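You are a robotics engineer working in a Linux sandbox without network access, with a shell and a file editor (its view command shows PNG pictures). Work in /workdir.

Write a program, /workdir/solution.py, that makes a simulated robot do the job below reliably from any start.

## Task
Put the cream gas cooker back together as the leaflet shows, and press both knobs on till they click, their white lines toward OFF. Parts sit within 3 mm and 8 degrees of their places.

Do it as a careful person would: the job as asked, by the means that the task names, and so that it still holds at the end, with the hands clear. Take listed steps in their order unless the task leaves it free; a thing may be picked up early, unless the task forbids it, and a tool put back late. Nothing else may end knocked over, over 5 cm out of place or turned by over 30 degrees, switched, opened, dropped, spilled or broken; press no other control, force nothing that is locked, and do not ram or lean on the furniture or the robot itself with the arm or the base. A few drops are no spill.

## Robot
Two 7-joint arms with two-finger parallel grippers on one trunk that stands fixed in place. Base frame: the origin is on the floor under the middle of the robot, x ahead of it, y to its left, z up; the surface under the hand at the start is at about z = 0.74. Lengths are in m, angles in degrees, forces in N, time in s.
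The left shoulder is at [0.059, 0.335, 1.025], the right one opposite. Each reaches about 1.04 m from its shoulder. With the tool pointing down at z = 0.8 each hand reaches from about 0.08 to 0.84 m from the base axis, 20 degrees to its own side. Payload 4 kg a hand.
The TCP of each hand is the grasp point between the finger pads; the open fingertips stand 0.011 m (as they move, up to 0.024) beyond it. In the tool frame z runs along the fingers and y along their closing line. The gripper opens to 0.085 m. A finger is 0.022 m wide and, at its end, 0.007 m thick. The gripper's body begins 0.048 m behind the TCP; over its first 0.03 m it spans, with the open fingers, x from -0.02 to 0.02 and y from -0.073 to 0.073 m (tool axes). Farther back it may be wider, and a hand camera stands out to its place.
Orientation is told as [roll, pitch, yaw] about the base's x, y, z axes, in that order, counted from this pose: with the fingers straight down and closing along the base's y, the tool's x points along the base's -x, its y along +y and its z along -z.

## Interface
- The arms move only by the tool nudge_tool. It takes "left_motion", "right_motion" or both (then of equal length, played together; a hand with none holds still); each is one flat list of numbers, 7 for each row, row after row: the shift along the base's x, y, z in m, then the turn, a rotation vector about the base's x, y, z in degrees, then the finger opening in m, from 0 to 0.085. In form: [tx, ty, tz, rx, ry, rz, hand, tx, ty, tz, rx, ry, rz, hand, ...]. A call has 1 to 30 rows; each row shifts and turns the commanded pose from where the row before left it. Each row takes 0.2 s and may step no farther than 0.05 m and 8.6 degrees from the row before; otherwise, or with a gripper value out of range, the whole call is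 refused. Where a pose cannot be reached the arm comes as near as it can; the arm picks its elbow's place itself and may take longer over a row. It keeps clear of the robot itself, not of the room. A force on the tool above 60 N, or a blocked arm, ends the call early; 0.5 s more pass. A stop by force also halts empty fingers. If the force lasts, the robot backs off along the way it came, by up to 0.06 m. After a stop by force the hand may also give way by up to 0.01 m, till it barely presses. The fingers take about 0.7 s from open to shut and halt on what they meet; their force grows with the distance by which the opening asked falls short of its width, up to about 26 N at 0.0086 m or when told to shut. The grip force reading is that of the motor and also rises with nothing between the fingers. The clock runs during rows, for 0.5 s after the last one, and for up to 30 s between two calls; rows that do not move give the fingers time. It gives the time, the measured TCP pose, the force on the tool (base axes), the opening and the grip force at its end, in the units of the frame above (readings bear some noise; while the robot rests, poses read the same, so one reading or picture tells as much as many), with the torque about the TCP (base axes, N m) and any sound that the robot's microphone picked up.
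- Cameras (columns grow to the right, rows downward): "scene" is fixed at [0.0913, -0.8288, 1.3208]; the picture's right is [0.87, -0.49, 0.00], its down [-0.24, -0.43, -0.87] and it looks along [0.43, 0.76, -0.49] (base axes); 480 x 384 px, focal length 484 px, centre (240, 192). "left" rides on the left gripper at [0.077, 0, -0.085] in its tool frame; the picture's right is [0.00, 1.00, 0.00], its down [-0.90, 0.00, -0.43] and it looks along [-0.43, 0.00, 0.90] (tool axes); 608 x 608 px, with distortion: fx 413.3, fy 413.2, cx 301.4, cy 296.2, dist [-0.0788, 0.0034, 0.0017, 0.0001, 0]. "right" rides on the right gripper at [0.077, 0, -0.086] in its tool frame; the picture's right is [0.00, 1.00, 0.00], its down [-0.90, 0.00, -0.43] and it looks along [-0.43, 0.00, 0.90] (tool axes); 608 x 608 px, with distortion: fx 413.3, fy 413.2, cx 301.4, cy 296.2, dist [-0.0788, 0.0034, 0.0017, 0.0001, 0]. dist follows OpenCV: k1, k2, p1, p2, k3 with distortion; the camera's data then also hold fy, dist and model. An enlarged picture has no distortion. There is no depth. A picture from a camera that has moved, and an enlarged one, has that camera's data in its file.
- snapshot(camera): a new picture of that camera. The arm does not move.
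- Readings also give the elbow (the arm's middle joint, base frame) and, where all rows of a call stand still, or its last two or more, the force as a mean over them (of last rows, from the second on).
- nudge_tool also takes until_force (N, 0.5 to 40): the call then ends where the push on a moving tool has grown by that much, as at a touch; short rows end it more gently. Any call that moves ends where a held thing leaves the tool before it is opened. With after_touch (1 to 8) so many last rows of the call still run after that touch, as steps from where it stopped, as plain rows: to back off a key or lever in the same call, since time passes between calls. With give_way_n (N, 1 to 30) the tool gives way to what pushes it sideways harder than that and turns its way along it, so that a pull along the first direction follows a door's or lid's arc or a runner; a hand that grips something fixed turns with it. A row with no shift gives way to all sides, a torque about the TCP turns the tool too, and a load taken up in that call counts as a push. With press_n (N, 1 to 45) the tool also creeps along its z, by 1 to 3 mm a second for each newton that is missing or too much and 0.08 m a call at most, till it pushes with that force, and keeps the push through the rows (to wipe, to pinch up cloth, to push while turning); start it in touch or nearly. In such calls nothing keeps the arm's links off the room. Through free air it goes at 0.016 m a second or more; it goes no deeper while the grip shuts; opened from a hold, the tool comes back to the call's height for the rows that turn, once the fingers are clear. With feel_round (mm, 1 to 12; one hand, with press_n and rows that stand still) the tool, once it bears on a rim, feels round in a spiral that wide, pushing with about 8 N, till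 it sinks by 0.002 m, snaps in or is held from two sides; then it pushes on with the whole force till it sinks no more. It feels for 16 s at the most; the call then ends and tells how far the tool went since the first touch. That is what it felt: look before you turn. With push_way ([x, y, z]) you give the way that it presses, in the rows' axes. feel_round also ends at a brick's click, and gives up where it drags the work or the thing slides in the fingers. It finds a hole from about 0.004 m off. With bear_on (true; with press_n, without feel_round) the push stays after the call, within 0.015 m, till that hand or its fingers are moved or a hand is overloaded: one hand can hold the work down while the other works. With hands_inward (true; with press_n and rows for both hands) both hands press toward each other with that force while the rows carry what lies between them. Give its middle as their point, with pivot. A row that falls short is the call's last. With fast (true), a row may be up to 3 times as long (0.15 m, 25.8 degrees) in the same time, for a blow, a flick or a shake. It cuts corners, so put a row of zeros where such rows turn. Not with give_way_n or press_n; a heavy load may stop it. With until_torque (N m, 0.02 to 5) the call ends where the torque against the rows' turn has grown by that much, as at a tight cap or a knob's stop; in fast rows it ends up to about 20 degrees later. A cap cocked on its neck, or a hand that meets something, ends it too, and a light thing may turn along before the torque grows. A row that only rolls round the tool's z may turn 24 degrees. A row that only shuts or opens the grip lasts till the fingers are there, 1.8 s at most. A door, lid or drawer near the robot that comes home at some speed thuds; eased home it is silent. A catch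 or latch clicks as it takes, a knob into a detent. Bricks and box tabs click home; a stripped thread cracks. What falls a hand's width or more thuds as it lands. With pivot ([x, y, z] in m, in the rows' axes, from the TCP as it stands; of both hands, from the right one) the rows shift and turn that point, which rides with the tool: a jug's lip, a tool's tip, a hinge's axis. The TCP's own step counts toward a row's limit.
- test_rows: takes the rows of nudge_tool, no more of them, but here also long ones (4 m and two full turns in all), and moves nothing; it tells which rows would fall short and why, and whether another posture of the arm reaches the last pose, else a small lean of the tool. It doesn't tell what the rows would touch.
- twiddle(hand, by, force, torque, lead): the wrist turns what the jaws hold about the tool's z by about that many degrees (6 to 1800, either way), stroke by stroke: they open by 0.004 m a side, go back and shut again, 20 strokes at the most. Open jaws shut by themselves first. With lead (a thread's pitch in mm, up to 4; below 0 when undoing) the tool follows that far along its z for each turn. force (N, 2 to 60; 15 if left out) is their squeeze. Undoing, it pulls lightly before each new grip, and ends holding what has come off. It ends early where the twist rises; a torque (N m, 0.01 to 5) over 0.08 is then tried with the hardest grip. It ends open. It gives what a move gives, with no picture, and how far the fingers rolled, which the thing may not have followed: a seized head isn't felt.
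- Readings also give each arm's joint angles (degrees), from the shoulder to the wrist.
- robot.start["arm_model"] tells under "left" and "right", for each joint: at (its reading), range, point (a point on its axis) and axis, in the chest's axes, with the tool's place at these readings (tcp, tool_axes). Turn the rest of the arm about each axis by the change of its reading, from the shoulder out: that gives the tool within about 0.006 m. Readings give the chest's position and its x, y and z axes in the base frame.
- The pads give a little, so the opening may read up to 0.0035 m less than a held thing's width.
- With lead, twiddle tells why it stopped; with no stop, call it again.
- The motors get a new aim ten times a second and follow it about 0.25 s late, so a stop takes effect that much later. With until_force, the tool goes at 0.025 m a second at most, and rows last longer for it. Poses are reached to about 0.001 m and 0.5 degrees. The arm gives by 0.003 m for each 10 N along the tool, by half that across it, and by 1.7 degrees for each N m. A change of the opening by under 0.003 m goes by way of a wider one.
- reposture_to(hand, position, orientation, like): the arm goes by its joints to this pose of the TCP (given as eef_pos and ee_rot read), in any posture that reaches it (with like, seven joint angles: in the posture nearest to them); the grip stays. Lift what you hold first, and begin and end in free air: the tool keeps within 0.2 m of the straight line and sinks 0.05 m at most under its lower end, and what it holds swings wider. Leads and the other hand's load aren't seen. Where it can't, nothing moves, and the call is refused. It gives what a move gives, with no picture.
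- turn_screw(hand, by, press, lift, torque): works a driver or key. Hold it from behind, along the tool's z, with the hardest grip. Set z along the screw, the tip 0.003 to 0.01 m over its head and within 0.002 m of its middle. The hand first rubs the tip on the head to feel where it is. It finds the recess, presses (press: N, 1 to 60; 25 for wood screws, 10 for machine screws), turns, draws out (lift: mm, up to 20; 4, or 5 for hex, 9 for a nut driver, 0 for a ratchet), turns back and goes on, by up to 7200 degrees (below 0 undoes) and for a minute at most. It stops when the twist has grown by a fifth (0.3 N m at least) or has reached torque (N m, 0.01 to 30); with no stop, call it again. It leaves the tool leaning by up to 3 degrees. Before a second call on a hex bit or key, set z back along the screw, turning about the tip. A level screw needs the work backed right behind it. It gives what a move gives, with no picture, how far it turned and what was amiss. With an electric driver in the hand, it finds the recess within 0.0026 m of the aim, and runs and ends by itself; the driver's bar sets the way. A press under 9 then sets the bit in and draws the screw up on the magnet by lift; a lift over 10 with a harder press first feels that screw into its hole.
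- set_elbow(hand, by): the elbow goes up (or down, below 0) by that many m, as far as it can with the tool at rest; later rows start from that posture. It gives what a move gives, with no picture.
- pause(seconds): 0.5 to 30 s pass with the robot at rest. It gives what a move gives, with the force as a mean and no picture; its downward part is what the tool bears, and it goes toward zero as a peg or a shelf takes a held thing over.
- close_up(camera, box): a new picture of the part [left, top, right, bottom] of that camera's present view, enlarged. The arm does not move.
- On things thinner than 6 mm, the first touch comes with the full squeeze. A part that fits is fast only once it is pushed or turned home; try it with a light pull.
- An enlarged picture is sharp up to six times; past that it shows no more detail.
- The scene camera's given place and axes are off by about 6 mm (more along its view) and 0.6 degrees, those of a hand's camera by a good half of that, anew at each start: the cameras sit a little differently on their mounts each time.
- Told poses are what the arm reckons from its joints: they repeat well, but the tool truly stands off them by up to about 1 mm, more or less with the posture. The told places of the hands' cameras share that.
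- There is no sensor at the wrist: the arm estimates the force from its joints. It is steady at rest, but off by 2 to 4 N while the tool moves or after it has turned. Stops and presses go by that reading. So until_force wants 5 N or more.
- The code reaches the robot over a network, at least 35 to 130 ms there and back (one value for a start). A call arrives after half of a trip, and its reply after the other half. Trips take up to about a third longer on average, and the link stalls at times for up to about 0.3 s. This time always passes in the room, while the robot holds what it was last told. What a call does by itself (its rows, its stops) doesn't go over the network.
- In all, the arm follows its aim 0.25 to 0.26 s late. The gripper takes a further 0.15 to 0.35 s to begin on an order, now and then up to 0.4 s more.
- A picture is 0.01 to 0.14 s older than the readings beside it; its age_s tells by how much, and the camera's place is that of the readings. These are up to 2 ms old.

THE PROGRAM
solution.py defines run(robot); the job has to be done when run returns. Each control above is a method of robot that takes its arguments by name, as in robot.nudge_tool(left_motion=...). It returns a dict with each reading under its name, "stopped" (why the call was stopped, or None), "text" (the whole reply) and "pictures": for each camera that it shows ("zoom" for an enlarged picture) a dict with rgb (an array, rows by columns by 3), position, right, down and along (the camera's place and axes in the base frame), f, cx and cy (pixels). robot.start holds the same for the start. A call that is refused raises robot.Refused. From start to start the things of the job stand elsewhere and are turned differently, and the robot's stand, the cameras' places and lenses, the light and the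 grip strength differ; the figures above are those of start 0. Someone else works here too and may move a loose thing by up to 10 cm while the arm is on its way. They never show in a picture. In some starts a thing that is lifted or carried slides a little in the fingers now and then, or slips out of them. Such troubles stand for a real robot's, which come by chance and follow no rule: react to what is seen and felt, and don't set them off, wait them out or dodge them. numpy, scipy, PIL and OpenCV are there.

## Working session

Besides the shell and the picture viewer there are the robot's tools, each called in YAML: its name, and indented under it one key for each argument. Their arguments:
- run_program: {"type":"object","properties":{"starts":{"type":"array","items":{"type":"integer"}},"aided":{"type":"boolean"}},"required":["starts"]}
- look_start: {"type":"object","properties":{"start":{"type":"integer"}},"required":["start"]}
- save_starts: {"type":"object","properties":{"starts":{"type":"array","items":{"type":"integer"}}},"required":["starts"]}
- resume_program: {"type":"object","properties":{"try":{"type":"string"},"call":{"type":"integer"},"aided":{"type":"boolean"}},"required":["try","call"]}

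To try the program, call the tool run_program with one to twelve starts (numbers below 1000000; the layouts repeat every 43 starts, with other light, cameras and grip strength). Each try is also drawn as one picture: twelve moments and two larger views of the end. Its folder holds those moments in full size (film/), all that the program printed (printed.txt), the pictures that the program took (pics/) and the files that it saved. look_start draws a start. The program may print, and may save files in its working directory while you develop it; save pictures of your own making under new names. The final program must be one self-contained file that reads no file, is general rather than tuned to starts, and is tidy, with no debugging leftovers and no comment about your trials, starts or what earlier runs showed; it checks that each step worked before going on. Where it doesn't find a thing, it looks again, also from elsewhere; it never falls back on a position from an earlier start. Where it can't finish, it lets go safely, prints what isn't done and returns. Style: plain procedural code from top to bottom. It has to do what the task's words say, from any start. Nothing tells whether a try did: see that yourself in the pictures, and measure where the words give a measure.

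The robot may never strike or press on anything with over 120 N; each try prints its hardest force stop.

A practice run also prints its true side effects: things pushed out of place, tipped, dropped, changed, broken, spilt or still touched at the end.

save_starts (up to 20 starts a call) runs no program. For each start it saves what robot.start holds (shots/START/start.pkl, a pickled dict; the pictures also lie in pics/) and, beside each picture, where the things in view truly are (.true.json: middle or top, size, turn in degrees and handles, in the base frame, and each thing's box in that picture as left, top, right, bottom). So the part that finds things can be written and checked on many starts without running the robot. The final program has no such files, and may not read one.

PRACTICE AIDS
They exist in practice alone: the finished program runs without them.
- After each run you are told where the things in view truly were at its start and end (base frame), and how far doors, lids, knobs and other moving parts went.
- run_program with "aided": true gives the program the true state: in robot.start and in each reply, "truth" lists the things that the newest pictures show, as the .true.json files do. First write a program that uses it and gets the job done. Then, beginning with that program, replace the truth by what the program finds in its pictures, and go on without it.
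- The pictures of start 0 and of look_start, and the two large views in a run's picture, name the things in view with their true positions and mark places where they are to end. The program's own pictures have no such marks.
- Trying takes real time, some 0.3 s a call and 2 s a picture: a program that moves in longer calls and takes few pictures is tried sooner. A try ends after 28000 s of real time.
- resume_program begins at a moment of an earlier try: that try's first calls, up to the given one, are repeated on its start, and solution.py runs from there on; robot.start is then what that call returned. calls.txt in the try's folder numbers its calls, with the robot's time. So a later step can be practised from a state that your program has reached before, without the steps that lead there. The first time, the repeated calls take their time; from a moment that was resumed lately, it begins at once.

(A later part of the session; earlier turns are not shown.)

```bash
cd /workdir/dev; wc -l sol.py; sed -n 1,420p sol.py
```

```text
1194 sol.py
"""Reassemble the gas cooker: drip rings, crowns, caps, pan supports, knobs.

Poses are 4 x 4 matrices. A thing's frame lies at the middle of its foot, the cooker's on its top
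between the burners. A hand's frame lies at the TCP, with z toward the wrist, y along the closing
line and the camera on the -x side. Shapes are written in mm, all else in m and degrees.
"""
import itertools
import re
from types import SimpleNamespace

import cv2
import numpy as np
from scipy.optimize import least_squares
from scipy.spatial.transform import Rotation

MM = 0.001
TABLE = 0.74
HOB = TABLE + 0.055
CARRY = HOB + 0.072
SIDE = {"left": 1, "right": -1}
CAMERA = np.array([-0.077, 0, 0.085])
SHOULDER = np.array([0.059, 0.329, 1.027])
UPPER_ARM, FOREARM, HAND = 0.42, 0.314, 0.31
PARKED = (0.38, 0.36, 1.02, 0, 0, 90)
SEARCH_SPOTS = [[(0, 0.36)], [(-0.19, 0.1)], [(0.17, 0.36), (-0.17, 0.36)],
                [(0.12, 0.08), (-0.03, 0.1), (0.32, 0.38), (0, 0.45)]]
TOO_MUCH = 10


# ---------------------------------------------------------------- poses

def pose(x=0.0, y=0.0, z=0.0, roll=0.0, pitch=0.0, yaw=0.0):
    T = np.eye(4)
    T[:3, :3] = Rotation.from_euler("xyz", [roll, pitch, yaw], degrees=True).as_matrix()
    T[:3, 3] = x, y, z
    return T


def numbers(T):
    """The inverse of pose(): x, y, z, roll, pitch, yaw."""
    angles = np.arctan2([T[2, 1], -T[2, 0], T[1, 0]], [T[2, 2], np.hypot(*T[:2, 0]), T[0, 0]])
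    return np.r_[T[:3, 3], np.degrees(angles)]


def offset(change):
    """The pose made of a shift and a rotation vector in radians."""
    T = np.eye(4)
    T[:3, :3] = Rotation.from_rotvec(change[3:6]).as_matrix()
    T[:3, 3] = change[:3]
    return T


def raised(T, height):
    T = T.copy()
    T[..., 2, 3] += height
    return T


def transform(T, points):
    return np.asarray(points) @ T[:3, :3].T + T[:3, 3]


def relative(frame, T):
    return np.linalg.solve(frame, T)


def tilt(T):
    return np.degrees(np.arccos(np.clip(T[2, 2], -1, 1)))


def apart(A, B):
    return np.linalg.norm(A[:2, 3] - B[:2, 3])


def unit(v):
    return v / np.maximum(np.linalg.norm(v, axis=-1, keepdims=True), 1e-12)


def wrap(angle, period=360):
    return (angle + period / 2) % period - period / 2


# ---------------------------------------------------------------- shapes
# An edge sample is four vectors: point, tangent, and the normals of the two faces that meet there.

def circle(radius, z, count=36):
    a = np.arange(count) * 2 * np.pi / count
    return np.c_[radius * np.cos(a), radius * np.sin(a), np.full(count, z)]


def grid(xs, ys, zs):
    return np.array(list(itertools.product(xs, ys, zs)), float)


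def turned_edges(profile, x=0, y=0):
    """Edge samples of a round body; its (r, z) profile runs outward, then up, then inward."""
    profile = np.array(profile, float)
    count = int(np.clip(3 * profile[:, 0].max(), 20, 72))
    runs = np.diff(profile, axis=0)
    normals = [circle(dz, -dr, count) for dr, dz in unit(runs)]
    tangent = np.cross([0, 0, 1], circle(1, 0, count))
    facet = tangent * np.tan(np.pi / count)
    samples = [np.stack([circle(r, z, count), tangent, a, b], 1)
               for (r, z), a, b in zip(profile[1:], normals, normals[1:])]
    for start, run, normal in zip(profile, runs, normals):
        steps = int(abs(run[1]) / 3)
        for k in range(steps):
            points = circle(*(start + run * (k + 0.5) / steps), count)
            samples.append(np.stack([points, circle(*unit(run), count), normal - facet, normal + facet], 1))
    samples = np.concatenate(samples)
    samples[:, 0] += x, y, 0
    return samples


def box_edges(box, rounding, spacing):
    low, high = np.array(box[0::2]) + 0.25 * rounding, np.array(box[1::2]) - 0.25 * rounding
    axes, samples = np.eye(3), []
    for (i, j, k), a, b in itertools.product([(0, 1, 2), (1, 2, 0), (2, 0, 1)], (-1, 1), (-1, 1)):
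        steps = int((high[i] - low[i]) / spacing)
        for step in range(steps):
            share = axes[i] * (step + 0.5) / steps + axes[j] * (a > 0) + axes[k] * (b > 0)
            samples.append([low + share * (high - low), axes[i], a * axes[j], b * axes[k]])
    return np.array(samples).reshape(-1, 4, 3)


def shape(colour, edges, inside, outside, boxes=(), tubes=(), creases=False, yaws=(0,), **sizes):
    """Boxes are (x0, x1, y0, y1, z0, z1), tubes (x, y, r0, r1, z0, z1). The points inside show
    the colour from above and those outside do not; creases tells whether inner edges show.
    A part is gripped across its width, with the fingertips down at the height tips."""
    edges = np.concatenate(edges)
    edges[:, 0] *= MM
    return dict(colour=colour, edges=edges, inside=np.vstack(inside) * MM, outside=np.vstack(outside) * MM,
                boxes=np.array(boxes) * MM, tubes=np.array(tubes) * MM, creases=creases, yaws=yaws,
                **{name: size * MM for name, size in sizes.items()})


def ring_shape():
    profile = [(20.7, 0), (55.5, 0), (58, 17.5), (55, 17.5), (52.3, 2), (20.7, 2), (20.7, 0)]
    return shape("sharp", [turned_edges(profile)], [circle(21, 2), circle(56, 18, 60)],
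                 [circle(11, 2), circle(31, 2), circle(66, 18)], tubes=[(0, 0, 20.7, 55, 0, 2), (0, 0, 55, 56, 0, 17.5)],
                 creases=True, radius=58, height=18, width=6, tips=4.4)


def crown_shape(radius, bore):
    profile = [(bore, 0), (radius, 0), (radius, 20), (bore, 20), (bore, 1.5), (bore + 1.5, 0)]
    return shape("brass", [turned_edges(profile)], [circle(radius - 5, 20)], [circle(radius + 9, 20)],
                 tubes=[(0, 0, bore, radius, 0, 20)], creases=True,
                 radius=radius, height=20, width=2 * radius, tips=4)


def cap_shape(radius, spigot):
    profile = [(0, 0), (spigot - 1.5, 0), (spigot, 1.5), (spigot, 7), (radius, 7), (radius, 13.8),
               (radius - 0.6, 14.8), (radius - 2, 15.4), (0, 16)]
    return shape("dark", [turned_edges(profile)], [circle(radius - 5, 16), circle(8, 16)], [circle(radius + 8, 16)],
                 tubes=[(0, 0, -1, spigot - 1, 0, 7), (0, 0, -radius, radius, 7, 14.8)],
                 radius=radius, height=16, width=2 * radius, tips=4.5, spigot=spigot)


def knob_shape(with_line):
    profile = [(0, 0), (16, 0), (15.9, 12), (15.2, 20.3), (14.7, 21.3), (13.2, 22), (0, 22)]
    line = box_edges((-14, -1.65, -1.3, 1.3, 22, 22.4), 0, 0.5)
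    edges = [turned_edges(profile), line[(line[:, 0, 2] > 22) & with_line]]
    return shape("green", edges, [circle(10, 22), circle(5, 22)], [circle(25, 22)], creases=with_line,
                 tubes=[(0, 0, -16, 16, 0, 12), (0, 0, -15, 15, 0, 21.5)], radius=16, height=22, width=32, tips=4)


def support_shape():
    bars = []
    for x0, x1, y0, y1, z0, z1 in [(65, 71, -71, 71, 22, 32), (65, 71, -3, 3, 31, 43), (23, 71, -3, 3, 42, 51)]:
        bars += [(x0, x1, y0, y1, z0, z1), (-x1, -x0, y0, y1, z0, z1),
                 (y0, y1, x0, x1, z0, z1), (y0, y1, -x1, -x0, z0, z1)]
    feet = list(itertools.product((-68, 68), repeat=2))
    edges = [box_edges(bar, 0.8, 6) for bar in bars]
    edges += [turned_edges([(0, 0), (2.5, 0), (3.8, 2), (3.8, 22)], x, y) for x, y in feet]
    quarters = [pose(yaw=yaw) for yaw in (0, 90, 180, 270)]
    inside = np.vstack([grid([68], range(-66, 67, 6), [29]), grid(range(27, 70, 4), [0], [48])])
    outside = np.vstack([grid([56, 80], [-48, -36, -24, 24, 36, 48], [29]), grid([25, 35, 45], [-12, 12], [48])])
    return shape("dark", edges, [transform(T, inside) for T in quarters], [transform(T, outside) for T in quarters],
                 boxes=bars, tubes=[(x, y, -4, 4, 1, 22) for x, y in feet], yaws=range(-45, 45, 6),
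                 radius=100, height=51, width=6, tips=38)


def cooker_shape():
    body = (-150, 85, -170, 170, -50, -1.8)
    edges, tubes = [box_edges(body, 2, 15)], []
    for y, stub in ((83, 15), (-83, 11)):
        edges.append(turned_edges([(20, 2), (20, 4.5), (18.5, 6), (stub, 6), (stub, 16), (stub - 2, 18),
                                   (stub - 4, 18), (stub - 4, 17)], 0, y))
        edges.append(turned_edges([(9, 1), (9, 3), (3, 3), (3, 13), (2, 14), (0, 14)], -113, y))
        tubes += [(0, y, -20, 19, 0, 5.5), (0, y, -stub, stub - 0.5, 0, 17), (-113, y, -3, 3, 0, 13.5)]
        for dx, dy in itertools.product((-68, 68), repeat=2):
            edges.append(turned_edges([(10, 0), (9, 0), (9, 6), (6.8, 6), (6, 4.2)], dx, y + dy))
            tubes.append((dx, y + dy, 6.8, 9, 0, 6))
    inside = [grid(range(-140, 80, 12), [-160, 160], [0]), grid([-140, 76], range(-160, 161, 12), [0])]
    outside = [grid(range(-140, 80, 12), [-182, 182], [0]), grid([-161, 97], range(-160, 161, 12), [0])]
    return shape("pale", edges, inside, outside, [body], tubes, creases=True, yaws=range(-24, 25, 4), radius=230)


def leaflet_shape():
    """The card leans back from its lower edge, whose middle is the origin."""
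    inside = [grid([z / 2], np.linspace(-200, 200, 21), [z]) for z in (10, 50, 90)]
    outside = [grid([z / 2], [-240, -230, -220, 220, 230, 240], [z]) for z in (10, 50, 90)]
    outside.append(grid([-10], range(-200, 201, 10), [0]))
    return shape("pale", [np.zeros((0, 4, 3))], inside, outside, yaws=range(-21, 22, 3), radius=330,
                 boxes=[(z / 2 - 5, 195, -215, 215, 0, z + 10) for z in range(0, 270, 20)])


SHAPES = {"drip ring": ring_shape(), "large crown": crown_shape(28, 15.6), "small crown": crown_shape(22, 11.6),
          "large cap": cap_shape(30, 15), "small cap": cap_shape(24, 11), "pan support": support_shape(),
          "knob": knob_shape(False), "knob and line": knob_shape(True), "cooker": cooker_shape(), "leaflet": leaflet_shape()}

# The leaflet's steps in order: each part with its seat in the cooker's frame.
STEPS = [(kind, pose(x * MM, y * MM, z * MM)) for kind, x, y, z in [
    ("drip ring", 0, -83, 0), ("drip ring", 0, 83, 0), ("small crown", 0, -83, 6), ("large crown", 0, 83, 6),
    ("small cap", 0, -83, 19), ("large cap", 0, 83, 19), ("pan support", 0, 83, 0), ("pan support", 0, -83, 0),
    ("knob", -113, -83, 3), ("knob", -113, 83, 3)]]


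def distance(kind, T, points):
    """Signed distance of points from a thing that stands at T."""
    x, y, z = np.moveaxis((points - T[:3, 3]) @ T[:3, :3], -1, 0).astype(np.float32)
    gaps = [[np.maximum(x0 - x, x - x1), np.maximum(y0 - y, y - y1), np.maximum(z0 - z, z - z1)]
            for x0, x1, y0, y1, z0, z1 in SHAPES[kind]["boxes"].tolist()]
    for cx, cy, r0, r1, z0, z1 in SHAPES[kind]["tubes"].tolist():
        r = np.hypot(x - cx, y - cy)
        gaps.append([r0 - r, r - r1, np.maximum(z0 - z, z - z1)])
    gaps = np.array(gaps)
    return (np.linalg.norm(np.maximum(gaps, 0), axis=1) + np.minimum(gaps.max(1), 0)).min(0)


def middle_of(kind, T):
    return transform(T, (0, 0, SHAPES[kind]["height"] / 2))


def turned_over(kind):
    return pose(z=SHAPES[kind]["height"], roll=180)


def on_its_side(kind, slant=90):
    form = SHAPES[kind]
    return pose(z=form["radius"] * np.sin(np.radians(slant)), pitch=slant) @ pose(z=-form["height"] / 2)


def fingertip(opening):
    """How far the fingertips stand beyond the TCP; they swing on links."""
    return np.sqrt(0.05715 ** 2 - (opening / 2 - 0.0055) ** 2) - 0.0326


def hand_blocks(opening):
    """The hand as blocks, each given by its lower and its upper rectangle (x0, x1, y0, y1, z)."""
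    y, z = opening / 2 / MM, -fingertip(opening) / MM
    finger = np.array([[(-11, 11, y, y + 7.5, z), (-11, 11, y, y + 7.5, z + 38)],
                       [(-8, 8, y + 7, y + 14, z + 5), (-8, 8, y + 7, y + 15, z + 38)],
                       [(-14, 14, y, y + 18, z + 36), (-14, 14, y, y + 31, z + 46)],
                       [(-19, 19, y, y + 14, z + 41), (-19, 19, 6, 22, 80)],
                       [(-14, 14, y + 10, y + 33, z + 46), (-14, 14, 38, 64 + y / 4, 72 + y * 0.6)]])
    body = [[(-20, 20, -26, 26, 48), (-20, 20, -45, 45, 85)],
            [(-38, 58, -40, 40, 85), (-45, 58, -45, 45, 135)],
            [(-80, 46, -46, 46, 135), (-46, 46, -46, 46, 310)],
            [(-98, -62, -16, 16, 82), (-102, -62, -16, 16, 125)]]
    return np.concatenate([finger, finger * (1, 1, -1, -1, 1), body]) * MM


def block_points(block, counts=(2, 2, 2)):
    return np.vstack([grid(np.linspace(x0, x1, counts[0]), np.linspace(y0, y1, counts[1]), [z])
                      for x0, x1, y0, y1, z in np.linspace(*block, counts[2])])


# ---------------------------------------------------------------- pictures

def project(view, points):
    x, y, depth = np.moveaxis((points - view["pose"][:3, 3]) @ view["pose"][:3, :3], -1, 0)
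    depth = np.maximum(depth, np.hypot(x, y) / 1.6 + 1e-9)
    x, y = x / depth, y / depth
    k1, k2, p1, p2, k3 = view["dist"]
    r2 = x * x + y * y
    gain = 1 + r2 * (k1 + r2 * (k2 + r2 * k3))
    bent = [x * gain + 2 * p1 * x * y + p2 * (r2 + 2 * x * x), y * gain + 2 * p2 * x * y + p1 * (r2 + 2 * y * y)]
    return np.stack(bent, -1) * view["focal"] + view["centre"]


def sample(image, pixels):
    found = cv2.remap(image, np.float32(pixels).reshape(len(pixels), -1, 2), None, cv2.INTER_LINEAR)
    return found.reshape(pixels.shape[:-1] + image.shape[2:])


def make_view(picture, mount, hand_pose, opening):
    """A picture with its camera, its colour measures and a mask of what the hand leaves free."""
    told = pose(*picture["position"])
    told[:3, :3] = Rotation.from_matrix(np.transpose([picture[k] for k in ("right", "down", "along")])).as_matrix()
    rgb = cv2.GaussianBlur(np.float32(picture["rgb"]), (0, 0), 0.8)
    r, g, b = np.moveaxis(np.log(rgb + 6), -1, 0)
    light, yellow = (r + g + b) / 3, (r + g) / 2 - b
    sharp = 10 * cv2.GaussianBlur(np.minimum(np.hypot(*np.gradient(light)), 0.12), (0, 0), 1.5)
    view = dict(told=told, pose=told @ mount, hand=hand_pose, dist=picture.get("dist", np.zeros(5)),
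                focal=np.array([picture["f"], picture.get("fy", picture["f"])]),
                centre=np.array([picture["cx"], picture["cy"]]) - 0.5,
                rgb=rgb, dark=-light, brass=yellow + 0.4 * light, green=2.5 * (g - r), sharp=sharp,
                pale=0.6 * light - 3 * (r - g) - 0.7 * yellow)
    free = np.ones(light.shape, np.uint8)
    for block in hand_blocks(opening)[:11]:
        corners = project(view, transform(hand_pose, block_points(block)))
        cv2.fillConvexPoly(free, cv2.convexHull(np.int32(corners)), 0)
    view["free"] = np.float32(cv2.erode(free, np.ones((11, 11)), borderValue=0))
    for colour in ("dark", "brass", "green", "sharp", "pale"):
        view[colour] -= np.median(view[colour][free > 0])
    return view


def edges_in_view(view, kind, T, hiders):
    """A thing's edge samples that a view shows: points, tangents, outward ways, whether they are
    its outline, and their share of those that a free view would show."""
    edges = SHAPES[kind]["edges"]
    eye = relative(T, view["pose"])[:3, 3]
    sight = unit(eye - edges[:, 0])
    facing = np.einsum("nij,nj->ni", edges[:, 2:], sight)
    rim = facing.prod(1) < 0
    crease = (facing.min(1) > 0.15) & (np.einsum("ni,ni->n", edges[:, 2], edges[:, 3]) < 0.75)
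    keep = rim | (crease & SHAPES[kind]["creases"])
    edges, sight, rim = edges[keep], sight[keep], rim[keep]
    outward = unit(edges[:, 2] + edges[:, 3])
    rays = sight[:, None] * np.r_[1:12:1.5, 12:90:3][:, None] * MM
    long_rays = sight[:, None] * np.r_[4:140:4, 140:320:30][:, None] * MM
    starts = (edges[:, 0] + outward * 0.8 * MM)[:, None]
    outline = rim & (distance(kind, np.eye(4), starts - rays).min(1) > 0)
    keep = (distance(kind, np.eye(4), starts + rays).min(1) > 0) & (outline | SHAPES[kind]["creases"])
    total = keep.sum()
    keep &= sample(view["free"], project(view, transform(T, edges[:, 0]))) > 0.99
    for other, place in hiders:
        if apart(T, place) < SHAPES[kind]["radius"] + SHAPES[other]["radius"] + 0.06:
            keep[keep] = distance(other, place, transform(T, (starts + long_rays)[keep])).min(1) > 1.2 * MM
    return edges[keep, 0], edges[keep, 1], outward[keep], outline[keep], keep.sum() / max(total, 1)


def match_edges(view, kind, T, samples, reach, frame):
    """Look across each sample, up to reach pixels, for an edge in the picture. Gives the offsets,
    whether there is one, and how the offsets change as the thing shifts and turns in a frame."""
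    points, tangents, outward, outline, _ = samples
    pixels = project(view, transform(T, points))
    slopes = (project(view, transform(T, points[:, None] + np.eye(3) * 1e-4)) - pixels[:, None]) / 1e-4
    across = unit(np.einsum("ni,nij->nj", tangents, slopes))[:, ::-1] * (1, -1)
    across *= np.where(np.einsum("ni,nij,nj->n", outward, slopes, across) < 0, -1, 1)[:, None]
    steps = np.arange(-reach - 2.5, reach + 2.6, 0.5)
    lines = pixels[:, None] + steps[:, None] * across[:, None]
    rgb, colour = sample(view["rgb"], lines), sample(view[SHAPES[kind]["colour"]], lines)
    contrast = np.linalg.norm(rgb[:, 6:-2] - rgb[:, 2:-6], axis=2)
    before, peak, after = contrast[:, :-2], contrast[:, 1:-1], contrast[:, 2:]
    drop = colour[:, 1:-9] - colour[:, 9:-1]
    strength = peak / (rgb[:, 5:-5].mean(2) + 25)
    if SHAPES[kind]["colour"] in ("dark", "brass", "green"):
        strength = np.where(outline[:, None], drop / 2, strength)
    merit = np.sqrt(np.maximum(strength, 0)) * (strength > 0.07) * (peak >= before) * (peak > after)
    merit = merit * np.exp(-(steps[5:-5] / reach) ** 2) * (sample(view["free"], lines)[:, 5:-5] > 0)
    best = np.arange(len(points)), merit.argmax(1)
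    bend = np.minimum(before[best] + after[best] - 2 * peak[best], -1e-6)
    offsets = steps[5:-5][best[1]] + np.clip(0.25 * (before[best] - after[best]) / bend, -0.25, 0.25)
    inner = relative(frame, T)
    by_shift = np.einsum("nij,nj->ni", slopes, across) @ inner[:3, :3].T
    return offsets, merit[best] > 0, np.c_[by_shift, np.cross(transform(inner, points), by_shift)]


# How far a fit may stray from its guess: x, y, z in m, then turns about them in radians.
FLAT = np.array([0.02, 0.02, 1e-5, 1e-5, 1e-5, 0.2])
NEAR = np.array([0.002, 0.002, 0.001, 0.005, 0.005, 0.01])
ROUGH = np.array([0.01, 0.01, 0.01, 0.02, 0.02, 0.1])
FREE = np.array([0.03, 0.03, 0.04, 0.3, 0.3, 0.3])
IN_HAND = np.array([0.004, 0.0015, 0.004, 0.03, 0.03, 0.05])


def fit(views, kind, guess, freedom, hiders=(), reach=12, frame=None):
    """Draw a thing's edges onto those in the views, moving it in a frame (an upright one, if none is
    given). Gives its pose, the share of the edges in view that match, and the largest share of the
    thing that a view shows."""
    frame = pose(*guess[:3, 3]) if frame is None else frame
    change, T, match, shown = np.zeros(6), guess, 0.0, 0.0
    for step, span in enumerate(np.maximum(np.round(np.geomspace(reach, 1.2, 10)), 2)):
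        if step % 4 == 0:
            samples = [edges_in_view(view, kind, T, hiders) for view in views]
            shown = max(s[4] for s in samples)
        found = [match_edges(view, kind, T, s, span, frame @ offset(change))
                 for view, s in zip(views, samples) if len(s[0]) > 12]
        if not found:
            return guess, 0.0, 0.0
        offsets, valid, slopes = (np.concatenate(column) for column in zip(*found))
        match = np.mean(valid & (abs(offsets) < 1))
        if step == 5 and valid.mean() < 0.4:
            break
        update = np.zeros(6)
        for scale in (span / 2, span / 4, span / 5):
            weighted = slopes.T * valid / (1 + ((offsets - slopes @ update) / scale) ** 2) ** 2 / (2 * scale) ** 2
            update = np.linalg.solve(weighted @ slopes + np.diag(freedom ** -2.0),
                                     weighted @ offsets - change / freedom ** 2)
        change += update
        T = frame @ offset(change) @ relative(frame, guess)
    return T, match, shown


def candidates(views, form, level, count, beyond=0.0):
    """The likeliest poses of a shape that stands at a height, going by its colour from above."""
    cell = 0.003
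    xs, ys = np.arange(0.12, 1.1, cell), np.arange(-0.69, 0.69, cell)
    marks = np.vstack([form["inside"], form["outside"]])
    weights = np.r_[[1 / len(form["inside"])] * len(form["inside"]), [-1 / len(form["outside"])] * len(form["outside"])]
    half = int(np.hypot(*marks[:, :2].T).max() / cell) + 1
    scores = np.zeros((len(form["yaws"]), len(xs), len(ys)))
    for z in np.unique(marks[:, 2]):
        plane = np.stack(np.meshgrid(xs, ys, [level + z], indexing="ij"), -1)[:, :, 0]
        total, cover = 0, 0
        for view in views:
            pixels, colour = project(view, plane), np.clip(view[form["colour"]], -0.8, 1.2)
            total, cover = total + sample(colour * view["free"], pixels), cover + sample(view["free"], pixels)
        for score, yaw in zip(scores, form["yaws"]):
            kernel, here = np.zeros((2 * half + 1,) * 2, np.float32), marks[:, 2] == z
            cells = np.round(transform(pose(yaw=yaw), marks[here])[:, :2] / cell).astype(int) + half
            np.add.at(kernel, tuple(cells.T), weights[here])
            score += cv2.filter2D(total / np.maximum(cover, 1), -1, kernel, borderType=cv2.BORDER_CONSTANT)
    scores[:, xs < beyond] = 0
    found = []
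    while len(found) < count and scores.max() > 0.12:
        k, i, j = np.unravel_index(scores.argmax(), scores.shape)
```

```bash
cd /workdir/dev; cat h.py; cat ed.py; cat t7.py; cat drop.py; cat sm.py
```

```text
import sys,json,glob,pickle,time,re
sys.path.insert(0,'/workdir/dev')
from sol import *
np.set_printoptions(suppress=True,linewidth=170,precision=2)
KIND={'steel drip ring':'drip ring','large brass burner crown':'large crown','small brass burner crown':'small crown','large black burner cap':'large cap','small black burner cap':'small cap','iron pan support':'pan support','green cooker knob':'knob','cooker leaflet':'leaflet'}
a_=np.radians(25.4)
CAM=np.eye(4); CAM[:3,:3]=np.array([[0,1,0],[np.cos(a_),0,np.sin(a_)],[np.sin(a_),0,-np.cos(a_)]]).T; CAM[:3,3]=(-.0765,0,.0853)
def pic(f):
    c=json.load(open(f[:-4]+'.json')); c['rgb']=cv2.imread(f)[:,:,::-1].copy(); return c
def lview(f,w=.085,mount=np.eye(4)):
    c=pic(f); told=pose(*c['position']); told[:3,:3]=np.transpose([c[k] for k in('right','down','along')])
    v=make_view(c,mount,told@np.linalg.inv(CAM),w); v['name']=f; return v
def rview(run,i,w=.085,mounts=None):
    f=glob.glob(f'/workdir/runs/{run:03d}_*/pics/{i:03d}_*.png')[0]
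    return lview(f,w,np.eye(4) if mounts is None else mounts['left' if 'left' in f else 'right'] if isinstance(mounts,dict) else mounts)
def sview(s,h):
    d=pickle.load(open(f'/workdir/shots/{s}/start.pkl','rb'))
    return make_view(d['pictures'][h],np.eye(4),pose(*d[h+'_eef_pos'],*d[h+'_ee_rot']),.085)
def struth(s):
    th={}
    for c in ('scene','left','right'):
        for t in json.load(open(f'/workdir/shots/{s%43}/pics/000_{c}.true.json'))['things']: th[tuple(t['centre'])]=t
    return [(KIND[t['name']],pose(*t['centre'][:2],.74,yaw=t['yaw']+90)) for t in th.values()]
def overlay(v,items,hiders=(),k=2):
    im=(255*(v['rgb'][:,:,::-1]/255.)**.6).astype(np.uint8); im=cv2.resize(im,None,fx=k,fy=k,interpolation=cv2.INTER_CUBIC)
    cs,_=cv2.findContours(np.uint8(v['free']),cv2.RETR_LIST,cv2.CHAIN_APPROX_SIMPLE); cv2.drawContours(im,[c*k for c in cs],-1,(255,100,0),1)
    for kind,T in items:
        s=edges_in_view(v,kind,T,hiders) if kind!='leaflet' else None
        if s is None: P=np.vstack([SHAPES[kind]['inside'],SHAPES[kind]['outside']]); ok=np.arange(len(P))<len(SHAPES[kind]['inside'])
        else:
            P=s[0]
            if len(P)<2: continue
            o,va,_=match_edges(v,kind,T,s,2,T); ok=va&(abs(o)<1)
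        for u,g in zip(project(v,transform(T,P)),ok): cv2.circle(im,tuple(int(x) for x in ((u+.5)*k-.5)*16),20 if s else 50,(0,255,0) if g else (0,0,255),-1,cv2.LINE_AA,4)
    return im
def tile(ims,cols,sz=608,out='/workdir/dev/t.png'):
    ims=[cv2.resize(i,(sz,sz),interpolation=cv2.INTER_AREA) for i in ims]
    while len(ims)%cols: ims.append(ims[0]*0)
    cv2.imwrite(out,np.vstack([np.hstack(ims[i:i+cols]) for i in range(0,len(ims),cols)]))
def mm(T): n=numbers(T); return np.round(np.r_[n[:3]*1000,n[3:]],1)
import functools
@functools.lru_cache(None)
def states(run,start):
    d=f'/workdir/runs/{run:03d}_start{start}'; S=[]; f=open(d+'/states.pkl','rb')
    try:
        while True: S.append(pickle.load(f))
    except EOFError: pass
    fs=[x for x in sorted(glob.glob(d+'/pics/*.png')) if not x.split('/')[-1].startswith('000')]
    return S,fs[-len(S):]
def st(run,start,n):
    S,fs=states(run,start); import copy; w=SimpleNamespace(**{"failed":[],**copy.deepcopy(S[n-1])}); h=w.hand
    v=make_view(pic(fs[n-1]),w.mount[h],tool(w,h),width(w,h)); v['name']=fs[n-1]
    return w,v
import sol
sol.log=lambda w,*a:print(*a)
def show(l,cols=3,sz=500):
    ims=[]
    for a in l:
        im=cv2.imread(states(*a[:2])[1][a[2]-1])
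        if len(a)>3:
            w,v=st(*a[:3]); u=project(v,np.array(a[3])); r=a[4]; im=cv2.getRectSubPix(im,(2*r,2*r),tuple(map(float,u)))
        im=cv2.resize((255*(im/255.)**.7).astype(np.uint8),(sz,sz),interpolation=cv2.INTER_CUBIC); cv2.putText(im,str(a[:3]),(5,18),0,.55,(0,255,255),1); ims.append(im)
    tile(ims,cols,sz)
def helds(r,s):
    n=0
    for l in open(f'/workdir/runs/{r:03d}_start{s}/log.txt'):
        if 'PLAN' in l and l.count('[')==3:
            a=[np.array(x.split(),float)*[.001,.001,.001,1,1,1] for x in re.findall(r'\[(.*?)\]',l)]; held=relative(pose(*a[1]),pose(*a[0])); k=l.split('PLAN ')[1].split(' [')[0]
        if '  pic' in l: n+=1
        if 'HELD' in l: yield n,k,held
def at(r,s,t):
    return 1+int(np.argmin([abs(S['readings']['time']-t) for S in states(r,s)[0]]))
def why(w,k,T,hand='left',top=4):
    pts=hand_points(wide(k)); pts=np.vstack([pts,pts[pts[:,2]<.02]+(0,0,.006)]); S=(levelled(T) if tilt(T)>35 else T)@spins(k); R=[]
    for c,g,rest in ways_to_move(k,T):
        P=S@g; d=max(CARRY+.025-P[0,2,3],.07); A=raised(P,d); q=after_descent(postures(hand,A),d)
        M=np.c_[slack(postures(hand,P)),slack(postures(hand,A)),slack(q),clearance(obstacles(w),P,pts)*1e3,clearance(obstacles(w),raised(P,d/5),pts)*1e3,overhang(w,hand,q,pts)*1e3,strain(w,hand,P,pts,obstacles(w),descent=d)]
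        bad=np.maximum(-M[:,:2].min(1),0)+np.maximum(2-M[:,3:5].min(1),0)*2+M[:,5]/4+c/3
        i=bad.argmin(); R.append((bad[i],c,mm(P[i])[3:],M[i]))
    for r in sorted(R,key=lambda r:r[0])[:top]: print('   ',round(r[1],2),*r[2:])
s=open('/workdir/dev/sol.py').read()
def R(a,b):
    global s
    assert s.count(a)==1,(s.count(a),a)
    s=s.replace(a,b)
def F(name,text):
    """replace function name (up to the next blank-blank line) by text"""
    global s
    a=s.index('\ndef '+name+'(')+1; b=s.find('\n\n\n',a)
    if b<0: b=s.index('\nLOG = []')
    s=s[:a]+text.strip('\n')+s[b:] if text.strip() else s[:a]+s[b+3:]
def W():
    open('/workdir/dev/sol.py','w').write(s); compile(s,'sol','exec'); open('/workdir/solution.py','w').write(s)
from h import *
w,v=st(13,3,54)
for h in SIDE:
    q=np.array([w.readings[h+'_joint angles']]); print(mm(hand_poses(h,q)[0]),mm(tool(w,h)),q,postures(h,tool(w,h)[None]))
T=pose(.5,-.2,.9,10,-20,130); print(mm(hand_poses('right',postures('right',T[None]))[0]))
t=time.time(); take_stock(w,v); print('stock',time.time()-t)
rest=[[st(13,3,56)[1]],[st(13,3,57)[1]]]
sol.look_at=lambda *a:rest.pop()
t=time.time(); find_stray(w,v,'knob'); print('stray',time.time()-t)
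t=time.time(); p=plan_relay(w,w.loose[0]); print('relay',time.time()-t)
w.loose=[('knob',pose(.6,.4,.762,roll=180))]; p=plan_relay(w,w.loose[0]); print(mm(p[3]))
for k,hh,r in (('large cap',.016,.03),('small crown',.02,.022)):
  w.loose=[(k,pose(.6,.4,.74+hh,roll=180))]; p=plan_relay(w,w.loose[0]); print(mm(p[3])); w.loose=[(k,p[3])]; p=plan_relay(w,w.loose[0])
t=time.time(); print([mm(T) for T in route(w,'left',raised(p[1],.12),hand_points(.05))],time.time()-t)
for a in ((13,3,50),(13,1,44),(13,1,47),(12,0,47),(12,0,51)):
    w,v=st(*a)
    if w.opening[w.hand]: continue
    T=see_in_hand(w,v,'knob',pose(z=-.0276)); print(mm(v['hand']@T))
    w,v=st(*a[:2],a[2]+1); print(seated(w,v,*w.steps[0]))
import sys,re
s=open('/workdir/dev/sol.py').read()
open('/workdir/solution.py','w').write(s.replace('DROP = {}','DROP = '+sys.argv[1]))
import sys,glob,re,numpy as np
for a in range(int(sys.argv[1]),int(sys.argv[2])+1):
  for d in glob.glob(f'/workdir/runs/{a:03d}_*'):
    try: L=open(d+'/log.txt').read().split('\n')
    except: continue
    print('==',d[14:],'plans',sum('PLAN' in l for l in L),'pics',sum('  pic' in l for l in L),'search',sum('SEARCH' in l for l in L),open(d+'/printed.txt').read()[-200:].replace('\n',';'))
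    began=False
    for l in L:
        v=re.search(r'\[([-0-9. ]+)\]',l); v=np.array(v.group(1).split(),float) if v else None
        t=l.split(']')[-1].split()
        p=False
        if 'PLAN' in l: began=True; p=' False' in l or float(l.split(']')[1].split()[0])>4.5
        elif 'GONE' in l or 'FAILED' in l or '!!' in l or ('NEW' in l and began): p=True
        elif '  |' in l: p='heard: snap' not in l
        elif 'HELD' in l: p=v is None or abs(v[:3]).max()>2.5 or abs(v[3:]).max()>4 or float(t[0])<.6
        elif 'HOB' in l: p=abs(v[:3]).max()>2.2 or float(t[0])<.45
        elif 'DOWN' in l: p=abs(v[:2]).max()>1.7 or abs(v[2])>2
        elif 'PRESS' in l: p=True
        elif 'SEATED' in l: p=np.hypot(*v[:2])>2.5 or abs(v[2])>3 or abs(v[3:5]).max()>4 or float(t[0])<.6
        elif 'CAL' in l: p=float(t[0])>.6
        if p: print(re.sub(r'-?0\.0\b','0',l)[:170])
```

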